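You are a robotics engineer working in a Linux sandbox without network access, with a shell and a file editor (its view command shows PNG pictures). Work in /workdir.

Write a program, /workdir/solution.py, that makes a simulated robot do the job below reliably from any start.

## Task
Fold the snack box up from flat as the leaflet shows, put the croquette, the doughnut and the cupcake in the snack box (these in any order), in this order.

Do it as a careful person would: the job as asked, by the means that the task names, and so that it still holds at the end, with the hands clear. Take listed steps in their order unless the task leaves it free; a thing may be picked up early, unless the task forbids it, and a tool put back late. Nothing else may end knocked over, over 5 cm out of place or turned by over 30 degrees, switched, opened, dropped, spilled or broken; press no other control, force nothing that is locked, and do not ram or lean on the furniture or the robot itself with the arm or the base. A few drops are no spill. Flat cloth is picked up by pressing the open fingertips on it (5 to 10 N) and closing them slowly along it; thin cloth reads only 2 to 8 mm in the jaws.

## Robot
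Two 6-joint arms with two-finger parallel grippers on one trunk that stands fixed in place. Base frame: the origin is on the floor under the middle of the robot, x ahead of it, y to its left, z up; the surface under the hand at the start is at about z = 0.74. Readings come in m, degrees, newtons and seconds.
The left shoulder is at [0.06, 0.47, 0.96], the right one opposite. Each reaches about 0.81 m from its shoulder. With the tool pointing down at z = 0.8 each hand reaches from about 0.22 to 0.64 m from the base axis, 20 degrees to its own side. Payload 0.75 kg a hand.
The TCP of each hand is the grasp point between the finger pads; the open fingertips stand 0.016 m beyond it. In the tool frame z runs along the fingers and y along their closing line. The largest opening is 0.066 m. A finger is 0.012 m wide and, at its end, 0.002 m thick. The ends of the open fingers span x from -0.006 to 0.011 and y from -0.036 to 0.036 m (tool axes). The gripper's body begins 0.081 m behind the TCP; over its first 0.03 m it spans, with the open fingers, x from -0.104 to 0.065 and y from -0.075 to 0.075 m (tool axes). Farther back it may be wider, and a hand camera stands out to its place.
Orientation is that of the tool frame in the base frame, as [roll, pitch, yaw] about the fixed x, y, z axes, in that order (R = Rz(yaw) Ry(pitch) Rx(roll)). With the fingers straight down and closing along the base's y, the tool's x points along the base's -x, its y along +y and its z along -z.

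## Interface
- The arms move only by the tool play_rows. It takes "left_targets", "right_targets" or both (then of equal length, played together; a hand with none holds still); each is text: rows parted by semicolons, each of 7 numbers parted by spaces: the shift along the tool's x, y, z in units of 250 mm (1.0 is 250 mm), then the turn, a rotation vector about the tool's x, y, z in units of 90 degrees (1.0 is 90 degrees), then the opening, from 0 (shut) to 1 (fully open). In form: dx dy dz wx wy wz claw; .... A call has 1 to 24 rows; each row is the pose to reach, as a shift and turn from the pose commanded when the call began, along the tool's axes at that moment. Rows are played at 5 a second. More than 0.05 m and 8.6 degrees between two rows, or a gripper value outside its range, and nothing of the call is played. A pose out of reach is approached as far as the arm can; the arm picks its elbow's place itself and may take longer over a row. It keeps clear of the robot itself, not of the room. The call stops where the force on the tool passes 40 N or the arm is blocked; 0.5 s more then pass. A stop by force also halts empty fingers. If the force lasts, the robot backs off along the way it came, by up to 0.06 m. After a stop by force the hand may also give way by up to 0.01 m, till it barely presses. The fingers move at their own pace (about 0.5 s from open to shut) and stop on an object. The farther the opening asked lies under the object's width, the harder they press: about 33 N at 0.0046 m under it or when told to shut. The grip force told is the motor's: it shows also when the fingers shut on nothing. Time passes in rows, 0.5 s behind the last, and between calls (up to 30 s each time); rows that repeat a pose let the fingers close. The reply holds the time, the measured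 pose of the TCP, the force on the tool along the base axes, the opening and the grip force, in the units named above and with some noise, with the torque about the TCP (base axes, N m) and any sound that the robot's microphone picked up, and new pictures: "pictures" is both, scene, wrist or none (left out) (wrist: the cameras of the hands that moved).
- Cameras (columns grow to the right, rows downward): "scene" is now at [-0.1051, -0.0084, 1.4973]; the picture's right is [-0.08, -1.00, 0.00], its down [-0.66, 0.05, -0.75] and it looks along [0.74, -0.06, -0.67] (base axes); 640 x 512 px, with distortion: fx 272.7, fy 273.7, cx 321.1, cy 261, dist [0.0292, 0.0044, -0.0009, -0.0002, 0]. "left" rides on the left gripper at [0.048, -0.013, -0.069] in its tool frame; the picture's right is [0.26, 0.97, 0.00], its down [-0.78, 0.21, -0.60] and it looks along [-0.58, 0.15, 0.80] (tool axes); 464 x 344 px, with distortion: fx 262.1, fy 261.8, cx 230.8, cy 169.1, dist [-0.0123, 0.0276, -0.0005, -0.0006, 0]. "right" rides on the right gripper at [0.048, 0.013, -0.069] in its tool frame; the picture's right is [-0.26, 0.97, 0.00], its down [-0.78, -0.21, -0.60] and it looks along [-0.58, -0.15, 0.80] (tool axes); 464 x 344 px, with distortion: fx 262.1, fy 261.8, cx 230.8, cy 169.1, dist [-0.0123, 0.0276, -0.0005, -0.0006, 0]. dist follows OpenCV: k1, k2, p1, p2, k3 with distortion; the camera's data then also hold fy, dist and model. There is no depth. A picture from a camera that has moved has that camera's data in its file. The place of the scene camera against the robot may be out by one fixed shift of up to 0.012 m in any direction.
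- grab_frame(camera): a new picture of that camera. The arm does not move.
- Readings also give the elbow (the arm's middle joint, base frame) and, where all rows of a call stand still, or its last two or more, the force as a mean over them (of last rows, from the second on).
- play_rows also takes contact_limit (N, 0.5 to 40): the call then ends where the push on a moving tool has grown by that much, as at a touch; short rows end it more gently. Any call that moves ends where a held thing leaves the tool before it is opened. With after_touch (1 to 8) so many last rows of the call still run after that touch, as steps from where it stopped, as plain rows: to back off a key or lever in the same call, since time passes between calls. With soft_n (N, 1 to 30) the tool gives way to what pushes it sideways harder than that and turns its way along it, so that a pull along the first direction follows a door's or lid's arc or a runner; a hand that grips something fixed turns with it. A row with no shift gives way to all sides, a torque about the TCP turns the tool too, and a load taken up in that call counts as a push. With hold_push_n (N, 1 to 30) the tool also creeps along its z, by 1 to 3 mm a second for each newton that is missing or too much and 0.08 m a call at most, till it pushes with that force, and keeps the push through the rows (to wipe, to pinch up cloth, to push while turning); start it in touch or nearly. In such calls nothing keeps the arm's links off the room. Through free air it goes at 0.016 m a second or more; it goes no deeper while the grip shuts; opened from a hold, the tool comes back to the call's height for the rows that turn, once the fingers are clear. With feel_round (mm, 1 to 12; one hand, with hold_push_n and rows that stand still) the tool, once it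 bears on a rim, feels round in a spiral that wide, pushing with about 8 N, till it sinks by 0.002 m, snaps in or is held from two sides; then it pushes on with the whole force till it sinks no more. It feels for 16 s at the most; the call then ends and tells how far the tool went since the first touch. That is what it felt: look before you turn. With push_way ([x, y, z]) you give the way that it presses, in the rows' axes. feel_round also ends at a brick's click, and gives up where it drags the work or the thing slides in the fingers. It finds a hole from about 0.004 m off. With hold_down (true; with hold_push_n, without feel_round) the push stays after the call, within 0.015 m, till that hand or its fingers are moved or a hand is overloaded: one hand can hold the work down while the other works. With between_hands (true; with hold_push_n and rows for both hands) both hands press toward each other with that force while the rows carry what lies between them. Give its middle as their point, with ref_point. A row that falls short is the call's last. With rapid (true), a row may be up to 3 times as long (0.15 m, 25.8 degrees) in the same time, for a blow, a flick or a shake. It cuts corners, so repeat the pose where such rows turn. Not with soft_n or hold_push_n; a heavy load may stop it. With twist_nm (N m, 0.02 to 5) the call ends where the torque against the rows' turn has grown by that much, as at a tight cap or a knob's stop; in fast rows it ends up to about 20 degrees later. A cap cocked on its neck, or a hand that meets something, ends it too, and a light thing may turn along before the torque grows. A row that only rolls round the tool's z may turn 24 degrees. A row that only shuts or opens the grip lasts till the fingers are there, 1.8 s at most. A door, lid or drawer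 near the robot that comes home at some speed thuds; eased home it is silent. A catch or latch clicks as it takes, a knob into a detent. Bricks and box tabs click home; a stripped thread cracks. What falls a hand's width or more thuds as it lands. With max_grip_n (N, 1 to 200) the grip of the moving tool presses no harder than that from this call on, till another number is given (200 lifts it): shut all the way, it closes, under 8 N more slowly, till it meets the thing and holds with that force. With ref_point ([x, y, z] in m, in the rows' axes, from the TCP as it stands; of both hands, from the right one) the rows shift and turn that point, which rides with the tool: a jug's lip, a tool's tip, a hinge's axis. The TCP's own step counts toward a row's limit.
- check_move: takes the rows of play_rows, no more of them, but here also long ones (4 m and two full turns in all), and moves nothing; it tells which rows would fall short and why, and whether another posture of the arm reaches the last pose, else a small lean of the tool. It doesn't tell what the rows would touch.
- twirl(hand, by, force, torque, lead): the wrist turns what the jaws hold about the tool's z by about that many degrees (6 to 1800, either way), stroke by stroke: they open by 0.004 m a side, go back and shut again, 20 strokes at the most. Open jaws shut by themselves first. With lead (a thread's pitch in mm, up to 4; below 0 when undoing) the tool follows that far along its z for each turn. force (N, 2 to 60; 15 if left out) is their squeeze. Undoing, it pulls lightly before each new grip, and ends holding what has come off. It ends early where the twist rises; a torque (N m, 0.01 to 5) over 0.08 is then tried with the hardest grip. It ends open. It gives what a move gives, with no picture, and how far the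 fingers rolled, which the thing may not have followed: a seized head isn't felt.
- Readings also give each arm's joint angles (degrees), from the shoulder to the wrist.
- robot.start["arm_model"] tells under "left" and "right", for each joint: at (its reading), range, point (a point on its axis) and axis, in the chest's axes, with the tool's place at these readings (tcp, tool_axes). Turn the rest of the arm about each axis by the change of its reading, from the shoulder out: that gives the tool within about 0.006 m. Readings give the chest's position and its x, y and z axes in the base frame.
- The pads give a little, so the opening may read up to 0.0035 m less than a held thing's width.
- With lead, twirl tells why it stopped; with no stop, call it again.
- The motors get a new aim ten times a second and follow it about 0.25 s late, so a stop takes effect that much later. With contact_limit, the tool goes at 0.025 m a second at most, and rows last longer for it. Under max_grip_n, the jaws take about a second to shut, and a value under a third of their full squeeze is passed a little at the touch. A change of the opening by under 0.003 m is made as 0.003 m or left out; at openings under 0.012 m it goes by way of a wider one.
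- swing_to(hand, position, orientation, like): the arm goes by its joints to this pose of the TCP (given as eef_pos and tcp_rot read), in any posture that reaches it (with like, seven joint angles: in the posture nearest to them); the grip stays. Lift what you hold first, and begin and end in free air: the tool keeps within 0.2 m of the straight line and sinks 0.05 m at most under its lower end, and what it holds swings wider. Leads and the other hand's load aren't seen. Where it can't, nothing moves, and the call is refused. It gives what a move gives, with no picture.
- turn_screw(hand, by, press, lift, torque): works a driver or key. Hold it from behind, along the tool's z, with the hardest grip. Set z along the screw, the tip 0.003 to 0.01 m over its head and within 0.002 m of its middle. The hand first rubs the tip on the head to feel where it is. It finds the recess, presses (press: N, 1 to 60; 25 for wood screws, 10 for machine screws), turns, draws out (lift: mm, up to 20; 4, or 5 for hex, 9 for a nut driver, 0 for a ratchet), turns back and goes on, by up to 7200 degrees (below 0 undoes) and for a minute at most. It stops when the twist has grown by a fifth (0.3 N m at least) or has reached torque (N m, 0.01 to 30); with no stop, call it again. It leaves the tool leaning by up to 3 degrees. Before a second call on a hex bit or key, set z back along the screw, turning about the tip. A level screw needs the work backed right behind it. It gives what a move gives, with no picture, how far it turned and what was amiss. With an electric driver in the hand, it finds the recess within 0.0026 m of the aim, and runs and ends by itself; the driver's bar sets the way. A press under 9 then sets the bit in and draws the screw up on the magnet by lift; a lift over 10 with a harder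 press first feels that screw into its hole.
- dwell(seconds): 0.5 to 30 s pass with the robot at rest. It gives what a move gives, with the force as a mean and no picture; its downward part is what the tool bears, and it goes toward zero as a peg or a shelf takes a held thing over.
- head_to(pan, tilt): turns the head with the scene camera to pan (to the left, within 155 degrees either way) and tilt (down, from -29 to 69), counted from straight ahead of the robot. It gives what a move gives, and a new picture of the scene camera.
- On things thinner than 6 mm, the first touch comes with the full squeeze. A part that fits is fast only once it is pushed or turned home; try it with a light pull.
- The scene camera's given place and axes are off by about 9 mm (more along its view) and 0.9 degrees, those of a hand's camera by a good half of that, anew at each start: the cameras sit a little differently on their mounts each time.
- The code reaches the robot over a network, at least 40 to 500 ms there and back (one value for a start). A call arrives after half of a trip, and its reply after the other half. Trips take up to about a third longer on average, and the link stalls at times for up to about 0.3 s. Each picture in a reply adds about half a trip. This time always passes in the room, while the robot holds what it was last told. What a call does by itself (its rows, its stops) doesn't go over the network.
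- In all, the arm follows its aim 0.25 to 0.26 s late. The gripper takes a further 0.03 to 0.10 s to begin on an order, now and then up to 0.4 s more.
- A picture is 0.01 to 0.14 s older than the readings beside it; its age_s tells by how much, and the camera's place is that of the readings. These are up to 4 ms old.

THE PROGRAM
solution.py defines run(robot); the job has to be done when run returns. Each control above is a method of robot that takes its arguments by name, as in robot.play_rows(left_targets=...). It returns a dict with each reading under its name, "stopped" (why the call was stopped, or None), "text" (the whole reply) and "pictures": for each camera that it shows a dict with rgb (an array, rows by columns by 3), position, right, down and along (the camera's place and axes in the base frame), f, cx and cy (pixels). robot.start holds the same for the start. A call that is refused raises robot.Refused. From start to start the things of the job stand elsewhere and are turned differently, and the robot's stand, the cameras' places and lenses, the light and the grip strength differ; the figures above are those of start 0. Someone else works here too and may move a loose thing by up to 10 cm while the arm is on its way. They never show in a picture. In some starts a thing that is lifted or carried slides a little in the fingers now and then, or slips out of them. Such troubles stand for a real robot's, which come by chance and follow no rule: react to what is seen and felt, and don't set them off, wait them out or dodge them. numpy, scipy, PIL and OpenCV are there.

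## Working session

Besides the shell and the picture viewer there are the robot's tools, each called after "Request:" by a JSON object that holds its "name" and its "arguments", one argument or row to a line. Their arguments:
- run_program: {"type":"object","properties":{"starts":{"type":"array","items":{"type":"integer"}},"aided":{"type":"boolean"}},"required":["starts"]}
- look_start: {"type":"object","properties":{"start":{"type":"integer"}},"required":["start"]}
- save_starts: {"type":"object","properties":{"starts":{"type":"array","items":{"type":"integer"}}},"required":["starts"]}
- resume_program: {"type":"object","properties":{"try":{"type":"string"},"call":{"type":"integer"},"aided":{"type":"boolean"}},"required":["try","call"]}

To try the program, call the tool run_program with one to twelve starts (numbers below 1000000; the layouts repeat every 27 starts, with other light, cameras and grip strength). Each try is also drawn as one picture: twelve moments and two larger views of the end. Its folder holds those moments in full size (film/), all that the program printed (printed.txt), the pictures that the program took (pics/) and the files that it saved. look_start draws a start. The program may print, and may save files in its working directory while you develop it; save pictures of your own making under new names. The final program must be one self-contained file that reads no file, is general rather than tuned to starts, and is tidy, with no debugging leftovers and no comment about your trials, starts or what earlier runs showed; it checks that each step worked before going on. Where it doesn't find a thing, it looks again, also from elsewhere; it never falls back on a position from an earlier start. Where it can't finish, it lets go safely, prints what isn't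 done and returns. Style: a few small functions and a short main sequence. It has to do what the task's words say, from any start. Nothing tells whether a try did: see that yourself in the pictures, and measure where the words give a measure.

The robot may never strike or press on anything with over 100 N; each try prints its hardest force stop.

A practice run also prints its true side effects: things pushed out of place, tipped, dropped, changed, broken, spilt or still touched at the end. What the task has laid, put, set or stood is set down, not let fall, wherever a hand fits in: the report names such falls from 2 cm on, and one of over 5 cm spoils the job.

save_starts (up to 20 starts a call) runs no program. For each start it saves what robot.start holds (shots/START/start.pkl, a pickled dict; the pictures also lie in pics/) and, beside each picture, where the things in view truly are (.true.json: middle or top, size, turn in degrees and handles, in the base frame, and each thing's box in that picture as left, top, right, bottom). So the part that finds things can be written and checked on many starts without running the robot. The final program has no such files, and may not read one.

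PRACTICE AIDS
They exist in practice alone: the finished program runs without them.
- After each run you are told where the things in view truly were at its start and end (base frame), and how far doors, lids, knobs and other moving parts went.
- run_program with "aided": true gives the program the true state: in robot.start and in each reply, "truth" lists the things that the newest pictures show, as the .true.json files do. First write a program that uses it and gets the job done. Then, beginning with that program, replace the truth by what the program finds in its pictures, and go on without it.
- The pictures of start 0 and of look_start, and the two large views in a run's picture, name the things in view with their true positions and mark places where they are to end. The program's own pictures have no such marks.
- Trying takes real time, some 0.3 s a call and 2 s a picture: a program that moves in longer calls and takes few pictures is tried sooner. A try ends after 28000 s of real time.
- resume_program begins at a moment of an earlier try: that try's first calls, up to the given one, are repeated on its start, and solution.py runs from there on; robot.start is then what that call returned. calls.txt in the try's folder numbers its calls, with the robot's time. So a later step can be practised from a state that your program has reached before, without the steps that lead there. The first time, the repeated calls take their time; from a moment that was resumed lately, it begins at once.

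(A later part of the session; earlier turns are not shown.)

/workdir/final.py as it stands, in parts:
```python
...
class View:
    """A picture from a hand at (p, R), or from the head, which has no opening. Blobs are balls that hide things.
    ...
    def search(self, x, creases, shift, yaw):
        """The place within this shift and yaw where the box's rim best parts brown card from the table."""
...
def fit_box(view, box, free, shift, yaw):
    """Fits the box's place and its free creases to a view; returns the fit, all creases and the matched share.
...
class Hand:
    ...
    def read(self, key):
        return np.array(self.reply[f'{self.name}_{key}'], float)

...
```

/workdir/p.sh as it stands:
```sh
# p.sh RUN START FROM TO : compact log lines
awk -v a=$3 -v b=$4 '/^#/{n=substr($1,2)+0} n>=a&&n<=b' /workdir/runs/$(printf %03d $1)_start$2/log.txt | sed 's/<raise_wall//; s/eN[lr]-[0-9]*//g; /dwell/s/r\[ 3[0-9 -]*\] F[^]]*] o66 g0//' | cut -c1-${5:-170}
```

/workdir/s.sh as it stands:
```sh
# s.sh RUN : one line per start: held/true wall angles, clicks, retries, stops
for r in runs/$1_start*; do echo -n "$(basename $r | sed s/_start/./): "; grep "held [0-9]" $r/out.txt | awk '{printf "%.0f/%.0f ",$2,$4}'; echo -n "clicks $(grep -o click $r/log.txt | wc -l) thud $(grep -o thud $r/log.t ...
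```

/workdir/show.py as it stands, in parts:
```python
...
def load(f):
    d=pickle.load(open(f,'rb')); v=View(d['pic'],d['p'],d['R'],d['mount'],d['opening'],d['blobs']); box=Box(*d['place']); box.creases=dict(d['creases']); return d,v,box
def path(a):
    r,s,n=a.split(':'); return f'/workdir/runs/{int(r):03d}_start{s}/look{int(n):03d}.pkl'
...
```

```bash
cd /workdir && cp final.py solution.py; ./s.sh 096 | cut -c1-700; cut -c1-210 runs/096_start1056/out.txt | sed -n '/== slide1/,/== roll2/p'
```

```text
096.1050: 88/86 88/87 88/85 clicks 4 thud 0 ears 4 rolls 2 reach 0  pinch_wall #84 0.0 o15; ! #155 272s pin_floor:653<lever_wall; pinch_wall #212 0.0 o14;
096.1055: 88/85 88/86 89/86 clicks 4 thud 0 ears 5 rolls 2 reach 2  ! #125 241s lever_wall:680<fold_long_wall;
096.1056: 88/86 88/86 88/85 90/87 clicks 4 thud 0 ears 4 rolls 3 reach 1  ! #121 199s lever_wall:673<fold_long_wall; ! #137 224s pin_floor:653<lever_wall; ! #201 311s lever_wall:673<fold_long_wall;
== slide1 #377 584s [387 92 y-2] F72 N80 or48 eFr82 eNr82
  held 88.3 true 85.2
  roll_flap #401 1.0 o44 [392 88 y-1] F86 N87 or90 sr98 ir53 eFr90 eNr91
  squeeze_flap #407 1.0 o8 [393 87 y-1] F86 N86 or90 sr72 ir109 eFr90 eNr90
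 ! #425 654s settle:528<stroke_flap r[387 -15 51] F[-1 0 0] o12 g1 [395 87 y-1] F87 N85 or89 sr76 ir95 eFr90 eNr89 stopped in row 1 (right hand): the held thing left the tool; the comma 
  stroke_flap #432  o8 [400 90 y0] F87 N85 or90 sr67 ir113 eFr90 eNr90
  held 89.9 true 87.3
 ! #457 708s follow:537<roll_flap r[416 0 43] F[-4 -6 0] o32 g1 [400 91 y0] F88 N84 or89 sr64 ir77 eFr90 eNr89 stopped in row 4 (right hand): the held thing left the tool; the comma 
  roll_flap #459 1.0 o30 [400 94 y-1] F88 N84 or87 sr70 ir83 eFr89 eNr89
 ! #461 713s squeeze_flap:993<lock_flap r[408 1 26] F[ 1 -1 0] o23 g4 [402 96 y-2 t2] F89 N84 or88 sr68 ir94 eFr90 eNr89 stopped in row 3 (right hand): the held thing left the tool; the comma 
 ! #464 716s squeeze_flap:993<lock_flap r[408 -6 25] F[-2 -5 -1] o9 g3 [403 96 y-1 t4] F92 N84 or90 sr75 ir105 eFr90 eNr90 stopped in row 3 (right hand): the held thing left the tool; the comma 
  squeeze_flap #467 1.0 o8 [403 96 y-1 t2] F91 N84 or90 sr75 ir105 eFr90 eNr90
 ! #481 738s stroke_flap:1022<lock_flap r[418 -1 50] F[ -8 -12 15] o8 g33 [408 99 y0] F88 N86 or90 sr80 ir101 eFr90 eNr90 right hand out of reach, approached as far as the arm can: row 9 (row 9: joint 2 at its 
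  stroke_flap #481  o8 [408 99 y0] F88 N86 or90 sr80 ir101 eFr90 eNr90
  press_flap #494  o4 [405 94 y1] F89 N88 or89 sr82 ir97 eFr90 eNr90
== roll1 #494 755s [405 94 y1] F89 N88 or89 sr82 ir97 eFr90 eNr90
  steady #521  o2 [388 88 y0] F90 N88 or89 sr82 ir97 eFr90 eNl-4
== hold2 #521 794s [388 88 y0] F90 N88 or89 sr82 ir97 eFr90 eNl-4
  sweep_ear #545  o0 [390 90 y0] F90 N89 or90 sr82 ir97 eNl77
  sweep_ear #568  o0 [391 90 y0] F91 N89 or90 sr82 ir97 eFl87 eNl77
== ears2 #570 865s [391 90 y0] F91 N89 or90 sr82 ir97 eFl87 eNl77
  steady #571  o2 [391 91 y0] F91 N89 or90 sr82 ir97 eFl87 eNl77
== raise2 #597 904s [404 94 y-1] F91 N88 ol48 or89 sr82 ir97 eFl88 eNl85
== slide2 #603 911s [376 86 y1 t1] F91 N88 ol48 or89 sr82 ir97 eFl88 eNl85
  steady #604  o2 [378 89 y0 t1] F91 N88 ol48 or89 sr82 ir97 eFl88 eNl85
  roll_flap #619 1.0 o44 [379 91 y0] F90 N88 ol90 or89 sl99 sr82 il54 ir97 eFl90 eNl90 eNr90
 ! #623 937s squeeze_flap:993<lock_flap l[380 188 23] F[1 1 2] o10 g2 [377 94 y0] F90 N88 ol90 or89 sl79 sr82 il101 ir97 eFl90 eNl90 eNr90 stopped in row 3 (left hand): the held thing left the tool; the comman 
 ! #624 938s squeeze_flap:993<lock_flap l[380 188 23] F[2 0 1] o10 g2 [378 94 y0] F90 N88 ol90 or89 sl80 sr82 il99 ir97 eFl90 eNl90 eNr90 heard: click, click
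  squeeze_flap #626 1.0 o8 [377 94 y0] F90 N89 ol90 or90 sl81 sr82 il100 ir97 eFl90 eNl90 eNr90
  stroke_flap #626  o8 [377 94 y0] F90 N89 ol90 or90 sl81 sr82 il100 ir97 eFl90 eNl90 eNr90
  press_flap #637  o3 [378 94 y0] F90 N89 ol89 or90 sl86 sr82 il94 ir97 eFl90 eNl90 cro[  80 -451   17] dou[  22 -513   14] cup[ -38 -577   21]
== roll2 #637 956s [378 94 y0] F90 N89 ol89 or90 sl86 sr82 il94 ir97 eFl90 eNl90 cro[  80 -451   17] dou[  22 -513   14] cup[ -38 -577   21]
```

```bash
cd /workdir && ./p.sh 96 1056 378 496 215 | sed 's/eFr[0-9]* eNr[0-9]*//; s/stopped in row/STOP/'
```

```text
#378 585s steady:869<lock_flap l[454 107 29] F[ 0 2 10] o2 g33 [391 89 y-2] F85 N80 or48  
#379 587s steady:871<lock_flap l[454 107 29] F[-1 2 11] o2 g33 [391 89 y-2] F85 N80 or47  
>>   held 88.3 true 85.2
#380 588s view:561<look r[319 -64 139] F[3 3 0] o66 g0 [391 89 y-2] F85 N80 or47  
#381 589s view:562<look r[318 -64 139] F[ 3 4 -1] o66 g0 [391 89 y-2] F85 N80 or47  
>>  look#381 d[ 1 -8] y1 dz-1 w[-0.9 0.1] q0.96 F88/85 or50/47
#382 592s nudge_near_wall:971<lock_flap r[291 7 132] F[-2 -4 1] o0 g25 [391 89 y-2] F85 N80 or47  
#383 593s settle:523<nudge_near_wall r[295 13 63] F[0 1 2] o0 g25 [391 89 y-2] F85 N80 or47  
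#384 594s settle:528<nudge_near_wall r[288 12 48] F[ 0 -1 0] o0 g26 [391 89 y-2] F86 N80 or47  
#385 596s follow:537<nudge_near_wall r[301 13 44] F[-2 -4 1] o0 g26 [391 89 y-2] F86 N80 or47  
#386 597s follow:537<nudge_near_wall r[311 14 46] F[-3 -4 0] o0 g26 [391 89 y-2] F86 N88 or47  
#387 598s follow:537<nudge_near_wall r[315 15 48] F[-6 -5 2] o0 g25 [392 88 y-1] F86 N90 or48 eFr83  eNr87 
#388 601s nudge_near_wall:974<lock_flap r[285 9 105] F[ 0 0 -2] o0 g25 [392 88 y-1] F86 N84 or48  
#389 603s roll_flap:984<lock_flap r[ 391 -117 90] F[0 0 1] o0 g26 [392 88 y-1] F86 N84 or48  
#390 603s settle:523<roll_flap r[ 389 -107 65] F[-2 -2 2] o0 g26 [392 88 y-1] F86 N84 or48  
#391 604s settle:528<roll_flap r[ 393 -103 67] F[-2 -3 1] o0 g26 [392 88 y-1] F86 N84 or48  
#392 606s follow:537<roll_flap r[394 -72 67] F[-4 -2 2] o0 g25 [392 88 y-1] F86 N83 or55  
#393 608s follow:537<roll_flap r[395 -59 73] F[-3 -3 0] o25 g0 [392 88 y-1] F86 N82 or70 sr2 ir2  
#394 609s follow:537<roll_flap r[395 -51 72] F[-3 -3 2] o49 g0 [392 88 y-1] F86 N82 or84 sr3 ir2  
#395 610s follow:537<roll_flap r[396 -38 72] F[-2 -6 2] o49 g0 [392 88 y-1] F86 N82 or91 sr10 ir7  
#396 611s follow:537<roll_flap r[399 -30 69] F[-3 -8 3] o49 g0 [392 88 y-1] F86 N82 or91 sr29 ir11  
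#397 613s follow:537<roll_flap r[398 -17 65] F[-1 -6 4] o52 g0 [392 88 y-1] F86 N82 or91 sr57 ir10  
#398 614s follow:537<roll_flap r[393 -9 57] F[-1 -4 2] o55 g1 [392 88 y-1] F86 N84 or91 sr78 ir10  
#399 616s follow:537<roll_flap r[391 -7 49] F[-2 -4 3] o52 g1 [392 88 y-1] F86 N86 or90 sr98 ir11  
#400 617s follow:537<roll_flap r[390 -8 38] F[-1 -3 2] o49 g1 [392 88 y-1] F86 N87 or90 sr99 ir33  
#401 619s follow:537<roll_flap r[388 -9 21] F[-3 -3 2] o44 g1 [392 88 y-1] F86 N87 or90 sr98 ir53  
>>   roll_flap #401 1.0 o44 [392 88 y-1] F86 N87 or90 sr98 ir53 
#402 620s squeeze_flap:993<lock_flap r[388 -9 20] F[2 3 1] o33 g1 [392 86 y-1] F86 N87 or90 sr98 ir58  
#403 621s squeeze_flap:993<lock_flap r[388 -9 19] F[-2 -3 2] o26 g9 [392 85 y-1] F86 N87 or89 sr97 ir62  
#404 623s squeeze_flap:993<lock_flap r[388 -11 19] F[3 0 6] o21 g19 [392 85 y-1] F86 N86 or88 sr85 ir80  
#405 624s squeeze_flap:993<lock_flap r[389 -14 19] F[-5 -6 6] o11 g9 [393 86 y-1] F86 N86 or90 sr70 ir107  
#406 626s squeeze_flap:993<lock_flap r[389 -15 20] F[1 1 8] o8 g25 [393 87 y-1] F86 N86 or90 sr72 ir109  
#407 627s squeeze_flap:993<lock_flap r[389 -15 20] F[0 1 6] o8 g26 [393 87 y-1] F86 N86 or90 sr72 ir109  
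>>   squeeze_flap #407 1.0 o8 [393 87 y-1] F86 N86 or90 sr72 ir109 
#408 628s stroke_flap:1015<lock_flap r[389 -15 20] F[ 0 -2 0] o12 g0 [393 87 y-1] F86 N86 or90 sr70 ir108  
#409 629s settle:523<stroke_flap r[388 -16 20] F[ 5 8 -2] o13 g1 [393 87 y-1] F86 N86 or90 sr70 ir108  
#410 630s settle:528<stroke_flap r[386 -17 29] F[ 2 4 -4] o13 g1 [393 86 y-1 t1] F88 N86 or90 sr70 ir108  
#411 631s settle:528<stroke_flap r[387 -16 34] F[ 0 1 -1] o12 g0 [393 86 y-1 t1] F87 N86 or90 sr70 ir108  
#412 632s stroke_flap:1018<lock_flap r[387 -16 35] F[ 0 0 -2] o12 g0 [393 86 y-1] F86 N86 or90 sr71 ir107  
#413 633s stroke_flap:1019<lock_flap r[387 -16 35] F[ 2 4 -1] o10 g4 [393 85 y-1] F87 N86 or90 sr71 ir107  
#414 635s stroke_flap:1020<lock_flap r[395 -14 23] F[-5 -7 8] o11 g7 [395 88 y0] F86 N86 or90 sr71 ir107  
#415 637s stroke_flap:1015<lock_flap r[395 -14 22] F[0 0 0] o14 g0 [395 88 y0] F86 N86 or90 sr70 ir108  
#416 638s settle:523<stroke_flap r[384 -18 31] F[ 1 1 -3] o14 g1 [392 84 y-1] F87 N86 or90 sr70 ir108  
#417 638s settle:528<stroke_flap r[388 -16 53] F[ 2 3 -3] o14 g1 [392 84 y-1 t1] F87 N86 or90 sr70 ir108  
#418 639s settle:528<stroke_flap r[388 -16 57] F[-1 -1 -3] o14 g0 [392 84 y-1 t1] F87 N86 or90 sr70 ir108  
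#419 641s stroke_flap:1018<lock_flap r[391 -18 59] F[ 4 2 -2] o14 g1 [392 84 y-1 t1] F88 N86 or90 sr70 ir108  
#420 643s stroke_flap:1019<lock_flap r[392 -19 59] F[ 3 2 -1] o10 g33 [392 85 y-1 t2] F88 N86 or89 sr71 ir102  
#421 645s stroke_flap:1020<lock_flap r[395 -14 57] F[ -7 -11 17] o10 g33 [397 90 y-1] F87 N86 or90 sr66 ir104  
#422 649s stroke_flap:1022<lock_flap r[397 -11 56] F[-3 -6 17] o8 g33 [398 91 y-1] F87 N86 or90 sr64 ir115  
#423 651s stroke_flap:1015<lock_flap r[396 -11 56] F[-3 -2 0] o14 g4 [398 90 y-1] F87 N86 or88 sr68 ir92  
#424 652s settle:523<stroke_flap r[395 -12 53] F[1 2 4] o13 g2 [398 90 y-1] F87 N86 or89 sr75 ir92  
#425 654s settle:528<stroke_flap r[387 -15 51] F[-1 0 0] o12 g1 [395 87 y-1] F87 N85 or89 sr76 ir95  STOP 1 (right hand): the held thing left the tool; the comma 
#426 654s settle:528<stroke_flap r[386 -15 52] F[ 0 1 -2] o13 g1 [395 86 y-1] F87 N85 or89 sr76 ir95  
#427 655s settle:528<stroke_flap r[387 -15 54] F[5 6 0] o13 g2 [395 86 y-1 t1] F88 N85 or89 sr75 ir92  
#428 656s settle:528<stroke_flap r[387 -15 56] F[ 1 4 -3] o13 g2 [395 86 y-1 t2] F88 N85 or88 sr75 ir92  
#429 657s stroke_flap:1018<lock_flap r[388 -18 59] F[ 3 5 -2] o13 g3 [395 86 y-1 t3] F90 N85 or88 sr72 ir90  
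#430 659s stroke_flap:1019<lock_flap r[389 -18 59] F[ 2 6 -3] o10 g31 [395 86 y0 t3] F90 N85 or89 sr74 ir97  
#431 661s stroke_flap:1020<lock_flap r[390 -14 54] F[-7 -8 17] o10 g32 [399 89 y0] F87 N85 or89 sr72 ir101  
#432 665s stroke_flap:1022<lock_flap r[392 -12 53] F[-5 -5 17] o8 g29 [400 90 y0] F87 N85 or90 sr67 ir113  
>>   stroke_flap #432  o8 [400 90 y0] F87 N85 or90 sr67 ir113 
#433 668s let_go:551<lock_flap r[382 -23 120] F[ 0 -1 -2] o66 g0 [400 90 y0] F87 N85 or52 sr54 ir65  
#434 669s view:561<look r[320 -67 147] F[ 2 3 -1] o66 g0 [400 90 y0] F87 N85 or52 sr54 ir65  
#435 670s view:562<look r[320 -67 146] F[3 4 0] o66 g0 [400 90 y0] F87 N85 or52 sr54 ir65  
>>  look#435 d[ 1 -6] y0 dz-0 w[-0.9 -0.4] q0.98 
#436 676s steady:869<lock_flap l[462 109 29] F[ 2 0 13] o2 g33 [400 90 y0] F87 N85 or52 sr54 ir65  
#437 679s steady:871<lock_flap l[462 109 29] F[ 2 0 12] o2 g33 [400 90 y0] F87 N85 or52 sr54 ir65  
>>   held 89.9 true 87.3
#438 680s view:561<look r[331 -69 152] F[-1 -1 0] o66 g0 [400 90 y0] F87 N85 or52 sr54 ir65  
#439 680s view:562<look r[331 -69 152] F[-2 -2 1] o66 g0 [400 90 y0] F87 N85 or52 sr54 ir65  
>>  look#439 d[ 2 -7] y0 dz-1 w[-1.1 -0.7] q0.99 F87/87 or52/52
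#440 683s nudge_near_wall:971<lock_flap r[299 16 140] F[-2 -3 0] o0 g24 [400 90 y0] F88 N85 or52 sr54 ir65  
#441 685s settle:523<nudge_near_wall r[301 22 68] F[0 0 1] o0 g24 [400 90 y0] F88 N85 or52 sr54 ir65  
#442 686s settle:528<nudge_near_wall r[299 15 50] F[0 1 2] o0 g24 [400 90 y0] F88 N85 or52 sr54 ir65  
#443 688s follow:537<nudge_near_wall r[317 12 44] F[-3 -4 2] o0 g25 [400 90 y0] F88 N85 or51 sr54 ir65  
#444 689s follow:537<nudge_near_wall r[323 13 45] F[-5 -6 1] o0 g24 [400 90 y0] F88 N92 or51 sr54 ir65 eFr85  eNr88 
#445 690s follow:537<nudge_near_wall r[325 17 48] F[-6 -5 2] o0 g24 [400 90 y0] F88 N92 or51 sr54 ir65 eFr85  eNr89 
#446 692s nudge_near_wall:974<lock_flap r[301 5 107] F[ 0 1 -3] o0 g25 [400 90 y0] F88 N84 or51 sr54 ir65  
#447 694s roll_flap:984<lock_flap r[407 -89 80] F[0 0 1] o50 g0 [400 90 y0] F88 N84 or51 sr54 ir65  
#448 695s settle:523<roll_flap r[405 -76 57] F[-1 -2 1] o50 g0 [400 90 y0] F88 N84 or51 sr54 ir65  
#449 696s settle:528<roll_flap r[408 -69 60] F[-2 -1 2] o50 g0 [400 90 y0] F88 N84 or51 sr54 ir65  
#450 696s settle:528<roll_flap r[408 -70 60] F[-1 -2 1] o50 g0 [400 90 y0] F88 N84 or51 sr54 ir65  
#451 698s follow:537<roll_flap r[407 -41 58] F[-3 -2 1] o50 g0 [400 90 y0] F88 N84 or51 sr54 ir65  
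#452 700s follow:537<roll_flap r[408 -22 61] F[-2 -3 1] o50 g0 [400 90 y0] F88 N84 or56 sr54 ir64  
#453 702s follow:537<roll_flap r[409 -8 64] F[-3 -5 1] o50 g1 [400 90 y0] F88 N83 or79 sr54 ir64  
#454 703s follow:537<roll_flap r[410 -1 64] F[-5 -6 2] o50 g1 [400 90 y0] F88 N83 or90 sr54 ir64  
#455 704s follow:537<roll_flap r[410 -1 58] F[-4 -8 1] o40 g1 [400 90 y0] F88 N83 or90 sr54 ir64  
#456 706s follow:537<roll_flap r[411 2 53] F[ -6 -12 4] o36 g3 [400 91 y0] F88 N83 or90 sr55 ir64  
#457 708s follow:537<roll_flap r[416 0 43] F[-4 -6 0] o32 g1 [400 91 y0] F88 N84 or89 sr64 ir77  STOP 4 (right hand): the held thing left the tool; the comma 
#458 709s follow:537<roll_flap r[415 0 35] F[6 2 2] o32 g2 [400 91 y0] F88 N84 or90 sr67 ir78  
#459 711s follow:537<roll_flap r[409 1 24] F[5 3 0] o30 g3 [400 94 y-1] F88 N84 or87 sr70 ir83  
>>   roll_flap #459 1.0 o30 [400 94 y-1] F88 N84 or87 sr70 ir83 
#460 712s squeeze_flap:993<lock_flap r[406 3 28] F[-3 -4 2] o32 g4 [400 94 y-2 t2] F90 N84 or87 sr68 ir82  
#461 713s squeeze_flap:993<lock_flap r[408 1 26] F[ 1 -1 0] o23 g4 [402 96 y-2 t2] F89 N84 or88 sr68 ir94  STOP 3 (right hand): the held thing left the tool; the comma 
#462 714s squeeze_flap:993<lock_flap r[408 1 28] F[ -5 -10 0] o23 g3 [402 96 y-2 t3] F91 N84 or88 sr69 ir95  
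#463 715s squeeze_flap:993<lock_flap r[407 -4 20] F[ 3 6 -1] o16 g0 [402 96 y-1] F88 N84 or89 sr72 ir101  
#464 716s squeeze_flap:993<lock_flap r[408 -6 25] F[-2 -5 -1] o9 g3 [403 96 y-1 t4] F92 N84 or90 sr75 ir105  STOP 3 (right hand): the held thing left the tool; the comma 
#465 717s squeeze_flap:993<lock_flap r[408 -6 24] F[-1 -4 1] o10 g6 [403 96 y-1 t3] F91 N84 or90 sr75 ir104  
#466 718s squeeze_flap:993<lock_flap r[409 -6 23] F[2 0 1] o8 g29 [403 96 y-1 t2] F91 N84 or90 sr76 ir105  
#467 719s squeeze_flap:993<lock_flap r[409 -6 23] F[-1 -2 1] o8 g29 [403 96 y-1 t2] F91 N84 or90 sr75 ir105  
>>   squeeze_flap #467 1.0 o8 [403 96 y-1 t2] F91 N84 or90 sr75 ir105 
#468 720s stroke_flap:1015<lock_flap r[411 -5 22] F[ 4 5 -2] o12 g1 [403 96 y-1] F88 N84 or90 sr76 ir103  
#469 721s settle:523<stroke_flap r[409 -5 28] F[ 5 6 -2] o12 g1 [403 96 y-1] F88 N84 or90 sr76 ir103  
#470 722s settle:528<stroke_flap r[408 -6 36] F[ 6 6 -2] o12 g0 [403 96 y-1] F88 N84 or90 sr76 ir103  
#471 723s stroke_flap:1018<lock_flap r[408 -6 36] F[ 5 6 -1] o12 g0 [403 96 y-1] F88 N84 or90 sr76 ir103  
#472 725s stroke_flap:1019<lock_flap r[408 -7 36] F[5 6 0] o9 g18 [403 95 y-1] F88 N84 or90 sr76 ir104  
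#473 727s stroke_flap:1020<lock_flap r[409 -6 36] F[-10 -13 16] o9 g19 [403 96 y-1] F88 N84 or90 sr77 ir104  
#474 728s stroke_flap:1015<lock_flap r[414 -5 25] F[-1 -2 3] o13 g1 [403 96 y-1] F88 N84 or90 sr77 ir102  
#475 729s settle:523<stroke_flap r[404 -11 34] F[ 2 2 -2] o13 g0 [400 91 y0] F88 N84 or90 sr77 ir102  
#476 730s settle:528<stroke_flap r[407 -9 51] F[ 0 -1 -3] o13 g0 [400 91 y0 t2] F90 N84 or90 sr78 ir101  
#477 730s settle:528<stroke_flap r[409 -8 54] F[-1 -1 -3] o14 g2 [400 91 y0 t4] F92 N84 or90 sr78 ir101  
#478 732s stroke_flap:1018<lock_flap r[411 -10 56] F[ 4 2 -3] o14 g2 [400 92 y0 t4] F92 N84 or90 sr78 ir101  
#479 734s stroke_flap:1019<lock_flap r[411 -11 56] F[3 2 0] o10 g33 [401 92 y0 t4] F92 N84 or90 sr80 ir100  
#480 736s stroke_flap:1020<lock_flap r[414 -7 51] F[ -9 -15 16] o11 g32 [405 97 y0] F88 N84 or90 sr76 ir104  
#481 738s stroke_flap:1022<lock_flap r[418 -1 50] F[ -8 -12 15] o8 g33 [408 99 y0] F88 N86 or90 sr80 ir101  right hand out of reach, approached as far as the arm can: row 9 (row 9: joint 2 at its end (1 i
>>   stroke_flap #481  o8 [408 99 y0] F88 N86 or90 sr80 ir101 
#482 740s let_go:551<lock_flap r[409 -8 117] F[ 0 0 -1] o66 g0 [408 99 y0] F88 N88 or90 sr79 ir100  
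#483 742s view:561<look r[330 -68 143] F[ 2 2 -1] o66 g0 [407 98 y0] F88 N88 or90 sr79 ir100  
#484 743s view:562<look r[331 -67 145] F[ 2 2 -1] o66 g0 [407 98 y1] F88 N88 or90 sr79 ir100  
>>  look#484 d[ 3 -7] y-0 dz0 w[-1. -0.4] q0.96 
#485 746s settle:523<press_flap r[418 0 98] F[-2 -2 0] o4 g0 [407 98 y1] F88 N88 or90 sr79 ir100  
#486 747s settle:528<press_flap r[422 2 97] F[0 0 1] o4 g0 [407 98 y1] F88 N88 or90 sr79 ir100  
#487 748s settle:528<press_flap r[416 -5 83] F[-3 -3 1] o4 g0 [407 98 y1] F88 N88 or90 sr79 ir100  
#488 748s settle:528<press_flap r[418 -2 88] F[-2 -4 0] o4 g0 [407 98 y1] F88 N88 or90 sr79 ir100  
#489 749s settle:523<press_flap r[418 -2 79] F[-2 -3 1] o4 g0 [407 97 y1] F88 N88 or90 sr79 ir100  
#490 750s settle:528<press_flap r[419 -1 78] F[-1 0 1] o4 g0 [407 97 y1] F88 N88 or90 sr79 ir100  
#491 751s settle:528<press_flap r[417 -2 74] F[-2 -2 1] o4 g0 [407 97 y1] F88 N88 or90 sr79 ir100  
#492 751s settle:528<press_flap r[417 -2 74] F[-3 -4 0] o4 g0 [407 97 y1] F88 N88 or90 sr79 ir100  
#493 754s press_flap:1032<lock_flap r[418 1 68] F[-4 -5 17] o5 g4 [407 97 y1] F89 N88 or91 sr81 ir98  
#494 755s press_flap:1035<lock_flap r[411 -10 90] F[ 0 0 -2] o4 g0 [405 94 y1] F89 N88 or89 sr82 ir97  
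>>   press_flap #494  o4 [405 94 y1] F89 N88 or89 sr82 ir97 
>> == roll1 #494 755s [405 94 y1] F89 N88 or89 sr82 ir97 
#495 758s park:556 r[ 330 -388 235] F[3 0 0] o66 g0 [405 94 y1] F89 N88 or89 sr82 ir97  
#496 759s carry:768<slide l[460 112 28] F[ 4 -1 4] o2 g33 [399 93 y0 t1] F89 N88 or89 sr82 ir97  
```

```bash
cd /workdir && python3 - <<'E'
import glob,re
for d in sorted(glob.glob('runs/0[789]*_start*')):
    run=int(d.split('/')[1][:3])
    if run<77: continue
    try: L=open(d+'/log.txt').read().split('\n')
    except: continue
    out=[]; prev=None
    for i,l in enumerate(L):
        if not l.startswith('#'): continue
        w=l.split()
        if 'click' in l: out.append('CLICK@'+re.sub(r':\d+','',w[2]).split('<')[0 if not w[2].startswith(('settle','follow')) else 1])
        if w[2].startswith('press_flap') and prev and prev.split()[2].startswith('settle'):
            h=w[3][0]; p=list(map(int,re.findall(r'-?\d+',l.split('[')[1].split(']')[0]))); q=list(map(int,re.findall(r'-?\d+',prev.split('[')[1].split(']')[0])))
            b=re.search(r'\[(\d+) (-?\d+) y',l); s=1 if h=='l' else -1
            s0=re.search(r' s'+h+r'(\d+)',prev); s1=re.search(r' s'+h+r'(\d+)',l)
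            out.append(f"{h}:z{p[2]} d{(p[1]-q[1])*s:+d} s{s0 and s0[1]}>{s1 and s1[1]}")
        prev=l
    if out: print(d.split('/')[1].replace('_start','.'),' | '.join(out))
E
```

```text
077.11 CLICK@seat_tabs | CLICK@seat_tabs
077.12 CLICK@seat_tabs | CLICK@squeeze_flap
077.16 CLICK@seat_tabs | CLICK@squeeze_flap
077.17 CLICK@squeeze_flap | CLICK@seat_tabs
077.18 CLICK@seat_tabs | CLICK@squeeze_flap
077.19 CLICK@squeeze_flap | CLICK@squeeze_flap
077.20 CLICK@squeeze_flap | CLICK@squeeze_flap
077.22 CLICK@seat_tabs | CLICK@squeeze_flap
079.1002 CLICK@seat_tabs | CLICK@squeeze_flap
079.1024 CLICK@seat_tabs | CLICK@squeeze_flap
081.1002 CLICK@seat_tabs
082.1002 r:z67 d-6 s44>45 | r:z67 d-8 s44>45
086.1002 CLICK@stroke_flap | r:z68 d-6 s78>79
087.1002 r:z67 d-14 s44>40 | r:z48 d-8 sNone>None | r:z64 d-7 sNone>None | r:z66 d-7 sNone>None
088.1002 CLICK@stroke_flap | r:z68 d-3 s81>91
089.1026 CLICK@squeeze_flap | r:z69 d-5 s82>90 | CLICK@stroke_flap | l:z70 d-1 s92>92
089.1027 CLICK@stroke_flap | r:z65 d-8 s81>81 | CLICK@stroke_flap | l:z68 d-4 s81>81
089.1028 CLICK@stroke_flap | r:z70 d-6 s81>90 | CLICK@squeeze_flap | l:z65 d-2 s82>90
089.1029 CLICK@stroke_flap | r:z68 d-4 s81>81 | CLICK@stroke_flap | l:z66 d-2 s81>88
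089.1030 CLICK@stroke_flap | r:z64 d-5 s81>86 | CLICK@stroke_flap | l:z68 d-3 s82>84
089.1031 CLICK@squeeze_flap | r:z67 d-8 s82>90 | CLICK@squeeze_flap | l:z68 d-4 s82>82
089.1032 CLICK@stroke_flap | r:z66 d-8 s84>90 | CLICK@stroke_flap | l:z66 d-2 s80>87
089.1033 CLICK@squeeze_flap | r:z68 d-3 s81>89 | CLICK@stroke_flap | l:z68 d-3 s82>85
094.1036 CLICK@squeeze_flap | r:z68 d-6 s81>83 | CLICK@stroke_flap | l:z66 d-1 s79>91
094.1044 CLICK@stroke_flap | r:z63 d-1 s92>92 | CLICK@stroke_flap | l:z66 d-1 s81>88
094.1045 CLICK@stroke_flap | r:z69 d-1 s82>82 | CLICK@stroke_flap | l:z68 d-1 s92>92 | l:z68 d-2 s92>92 | l:z68 d-2 s92>94
094.1046 CLICK@squeeze_flap | r:z69 d-3 s83>90 | CLICK@stroke_flap | l:z67 d-3 s92>92 | l:z67 d-3 s92>92 | l:z67 d-2 s92>94
096.1050 CLICK@stroke_flap | r:z67 d-4 s81>88 | CLICK@stroke_flap | l:z66 d-2 s82>90
096.1055 CLICK@stroke_flap | r:z70 d-8 s80>94 | CLICK@squeeze_flap | l:z65 d-1 s80>93
096.1056 CLICK@stroke_flap | r:z68 d-3 s79>81 | CLICK@squeeze_flap | l:z66 d-4 s81>86
```

```bash
cd /workdir && for s in 1045 1046; do sed -n '/== slide2/,/== roll2/p' runs/094_start$s/log.txt | grep -v "^#.*settle\|nudge" | sed 's/eF[lr][0-9]*//g; s/eN[lr][0-9]*//g; s/ or[0-9]*//; s/ [si]r[0-9]*//g; s/cro\[.*//' | grep ">>\|click\|let_go\|view" | cut -c1-190; echo; done
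```

```text
>> == slide2 #544 901s [378 82 y1 t1] F91 N89 ol49  
>>   steady #545  o2 [380 85 y1 t1] F91 N89 ol49  
#546 904s view:561<look l[314 238 140] F[ 4 -1 0] o66 g0 [380 85 y1 t1] F91 N89 ol49   
#547 905s view:562<look l[314 238 140] F[ 2 0 -2] o66 g0 [380 85 y1 t1] F91 N89 ol49   
>>  look#547 d[20 5] y2 dz-5 w[-0.8 -0.6] q0.89 ol51/49
>>   roll_flap #560 1.0 o44 [382 87 y1] F90 N90 ol91 sl99 il52  
>>   squeeze_flap #566 1.0 o8 [381 89 y0] F90 N90 ol90 sl70 il110  
#573 944s stroke_flap:1020<lock_flap l[404 188 38] F[-10 8 18] o9 g16 [382 90 y0] F90 N90 ol90 sl80 il101   heard: click, click
#574 946s let_go:551<lock_flap l[389 200 116] F[ 1 0 -2] o66 g0 [382 90 y0] F90 N90 ol90 sl80 il99   
#575 948s view:561<look l[328 236 149] F[ 3 -2 -2] o66 g0 [382 90 y0] F90 N90 ol90 sl80 il99   
#576 949s view:562<look l[328 236 150] F[ 3 -2 -1] o66 g0 [382 90 y0] F90 N90 ol90 sl80 il99   
>>  look#576 d[ 12 -16] y3 dz-3 w[-3.1 2.5] q0.85 
>>       scene y-5.1 q0.78
>>   steady #577  o2 [382 90 y0] F90 N90 ol90 sl80 il99  
#578 964s view:561<look l[323 223 149] F[ 3 -2 0] o66 g0 [382 90 y0] F90 N90 ol90 sl80 il99   
#579 965s view:562<look l[323 223 148] F[ 2 -1 -1] o66 g0 [382 90 y0] F90 N90 ol90 sl80 il99   
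>>  look#579 d[ -7 -10] y-6 dz-3 w[-1.8 0.9] q0.83 ol69/90
>>   roll_flap #591 1.0 o32 [392 80 y1] F91 N90 ol90 sl80 il99  
>>   squeeze_flap #597 1.0 o8 [394 79 y1] F91 N90 ol90 sl82 il99  
#619 1028s let_go:551<lock_flap l[395 189 139] F[ 0 1 -2] o66 g0 [395 81 y0] F91 N90 ol89 sl92 il87   
#620 1030s view:561<look l[325 237 148] F[ 3 -2 -1] o66 g0 [395 81 y0] F91 N90 ol89 sl92 il87   
#621 1031s view:562<look l[324 237 148] F[ 2 -2 -1] o66 g0 [395 81 y0] F91 N90 ol89 sl92 il87   
>>  look#621 d[4 0] y-2 dz-1 w[-0.3 0.7] q0.89 
>> == roll2 #645 1060s [395 82 y0] F91 N90 ol89 sl94 il86   

>> == slide2 #563 977s [383 78 y-1 t1] F90 N89 ol50  
>>   steady #564  o2 [385 80 y-1 t1] F90 N89 ol50  
#565 980s view:561<look l[316 235 136] F[-2 1 2] o66 g0 [385 80 y-1 t1] F90 N89 ol50   
#566 981s view:562<look l[316 235 136] F[-2 2 1] o66 g0 [385 80 y-1 t1] F90 N89 ol50   
>>  look#566 d[14 8] y3 dz-3 w[ 0.4 -1.1] q0.82 ol51/50
>>       scene y2.9 q0.87
>>   roll_flap #579 1.0 o44 [386 82 y0] F90 N89 ol90 sl99 il56  
>>   squeeze_flap #586 1.0 o8 [384 87 y-1] F90 N89 ol90 sl72 il108  
#593 1022s stroke_flap:1020<lock_flap l[402 182 37] F[-10 6 19] o9 g18 [386 87 y-1] F90 N89 ol90 sl80 il100   heard: click, click
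#594 1025s let_go:551<lock_flap l[388 190 116] F[ 0 0 -2] o66 g0 [386 87 y-1] F90 N89 ol90 sl80 il99   
#595 1026s view:561<look l[324 234 142] F[ 2 -2 -1] o66 g0 [386 87 y-1] F90 N89 ol90 sl80 il99   dou[ 147 -374 14] cup[ 131 -287 21] 
#596 1028s view:562<look l[324 234 142] F[ 3 -2 -2] o66 g0 [386 87 y-1] F90 N89 ol90 sl80 il99   
>>  look#596 d[ 6 -14] y4 dz-4 w[-2.8 1.8] q0.77 
>>       scene y-4.2 q0.56
>>   steady #597  o2 [386 87 y-1] F90 N89 ol90 sl80 il99  
#598 1037s view:561<look l[316 222 144] F[ 2 -1 0] o66 g0 [386 87 y-1] F90 N89 ol90 sl80 il99   
#599 1038s view:562<look l[317 222 144] F[ 2 -2 -1] o66 g0 [386 87 y-1] F90 N89 ol90 sl80 il99   
>>  look#599 d[-14 -9] y-5 dz-4 w[-1.2 0.7] q0.84 ol69/90
>>   roll_flap #610 1.0 o35 [390 80 y1] F90 N90 ol90 sl80 il99  
>>   squeeze_flap #616 1.0 o8 [392 79 y1] F90 N90 ol90 sl82 il99  
#640 1105s let_go:551<lock_flap l[392 184 136] F[ 0 0 -2] o66 g0 [396 79 y-1] F90 N90 ol89 sl92 il87   
#641 1107s view:561<look l[320 238 142] F[ 3 -2 0] o66 g0 [395 79 y-1] F90 N90 ol89 sl92 il87   dou[ 138 -366 14] cup[ 122 -279 21] 
#642 1108s view:562<look l[320 238 142] F[ 3 -1 0] o66 g0 [395 79 y-1] F90 N90 ol89 sl92 il87   dou[ 138 -366 14] cup[ 122 -279 21] 
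>>  look#642 d[-3 2] y-1 dz-2 w[0. 0.2] q0.83 
>> == roll2 #668 1148s [395 80 y-1] F90 N90 ol89 sl94 il86   dou[ 138 -367   14] cup[ 122 -280   21]
```

```bash
cd /workdir && cat v/sh.py | head -40; cat > v/lk.py <<'E'
import sys,pickle,glob; sys.path.insert(0,'/workdir')
import numpy as np, final as S, harness as H
for f in sys.argv[1:]:
    d=pickle.load(open(f,'rb')); v=S.View(d['pic'],d['p'],d['R'],d['mount'],d['opening'],d['blobs'])
    print(f,H.cre(d['creases']),'| true',H.cre(d['true']))
    for g in [{}]+list(d['unsure'])+[{**d['unsure'][0],('wall',1):90,('wall',-1):89,**{('ear',s,1):90 for s in (1,-1)}}]:
        x,c,q=S.fit_box(v,S.Box(d['place'],{**d['creases'],**g}),d['free'],*d['args'][0])
        print('  ',H.cre({**S.FLAT,**g}),round(q,2),((x[:2]-d['b']['centre'][:2])*1e3).round(),x[2].round(1),x[4:6].round(1))
E
python3 v/lk.py runs/094_start1045/look576.pkl runs/094_start1046/look596.pkl; python3 v/sh.py 94:1045:576 94:1046:596 94:1045:621
```

```text
"""v/sh.py RUN:START:N ... draws look fits into /tmp/a.png"""
import sys,pickle; sys.path.insert(0,'/workdir')
import numpy as np, cv2, final as N, harness as H
from PIL import Image
ims=[]
for a in sys.argv[1:]:
    r,s,n=a.split(':'); d=pickle.load(open(f'/workdir/runs/{int(r):03d}_start{s}/look{int(n):03d}.pkl','rb'))
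    v=N.View(d['pic'],d['p'],d['R'],d['mount'],d['opening'],d['blobs']); b=N.Box(d['place'],d['creases'])
    x,c,q=N.best_fit(v,b,d['free'],d['unsure'],*d['args'][0]); im=np.ascontiguousarray(d['pic']['rgb'].copy())
    uv,nn,rim=v.rim(x,c); found,st=N.find_edges(v.brown,uv,nn,3,True); ok=(np.abs(((found-uv)*nn).sum(1))<1.8)&(st>.06)
    for p,o in zip(uv[rim],ok[rim]): cv2.circle(im,tuple(int(round(t)) for t in p),1,(0,255,0) if o else (255,0,0),-1)
    ims.append(im); print(a,f'q{q:.2f}',np.round((x[:2]-d['b']['centre'][:2])*1e3),'est',H.cre(c),'| true',H.cre(d['true']))
w=min(3,len(ims)); o=Image.new('RGB',(464*w,344*((len(ims)+w-1)//w)))
for i,m in enumerate(ims): o.paste(Image.fromarray(m),(464*(i%w),344*(i//w)))
o.save('/tmp/a.png')
runs/094_start1045/look576.pkl F90 N88 ol90 or90 sl82 sr82 il99 ir99 eFl78 eFr90 eNl78 eNr90 | true F90 N90 ol90 or89 sl80 sr82 il99 ir97 eFl90 eNl90
    0.84 [15.  4.] 2.1 [-0.6  0.5]
   ol90 sl82 il99 0.84 [15.  4.] 2.1 [-0.6  0.5]
   ol52 sl55 il60 0.85 [ 12. -16.] 2.7 [-3.1  2.5]
   ol51 sl33 il70 0.79 [ 12. -17.] 2.7 [-3.1  2.6]
   ol50 0.48 [36.  6.] 3.8 [ 0.8 -2.8]
   ol35 sl55 0.53 [ 17. -22.] 1.7 [ 1.4 -0.1]
   F90 N89 ol90 sl82 il99 eFl90 eNl90 0.96 [15.  5.] 2.1 [-0.6  0.5]
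runs/094_start1046/look596.pkl F90 N88 ol90 or90 sl82 sr82 il99 ir99 eFl78 eFr90 eNl78 eNr90 | true F90 N89 ol90 or89 sl80 sr90 il99 ir89 eFl90 eNl90
    0.73 [11.  7.] 1.5 [-0.1 -0.6]
   ol90 sl82 il99 0.73 [11.  7.] 1.5 [-0.1 -0.6]
   ol52 sl55 il60 0.77 [  6. -14.] 2.6 [-2.8  1.8]
   ol51 sl33 il70 0.73 [  6. -15.] 2.6 [-2.8  1.9]
   ol50 0.4 [24.  7.] 5.7 [ 1.  -0.9]
   ol35 sl55 0.59 [ 34. -31.] 2.4 [-1.2 -0.4]
   F90 N89 ol90 sl82 il99 eFl90 eNl90 0.87 [9. 7.] 1.9 [-0.3  0.1]
94:1045:576 q0.85 [ 12. -16.] est F90 N88 ol52 or90 sl55 sr82 il60 ir99 eFl78 eFr90 eNl78 eNr90 | true F90 N90 ol90 or89 sl80 sr82 il99 ir97 eFl90 eNl90
94:1046:596 q0.77 [  6. -14.] est F90 N88 ol52 or90 sl55 sr82 il60 ir99 eFl78 eFr90 eNl78 eNr90 | true F90 N89 ol90 or89 sl80 sr90 il99 ir89 eFl90 eNl90
94:1045:621 q0.89 [4. 0.] est F90 N88 ol90 or90 sl82 sr82 il99 ir99 eFl78 eFr90 eNl78 eNr90 | true F91 N90 ol89 or89 sl92 sr82 il87 ir97 eFl90 eNl90
```

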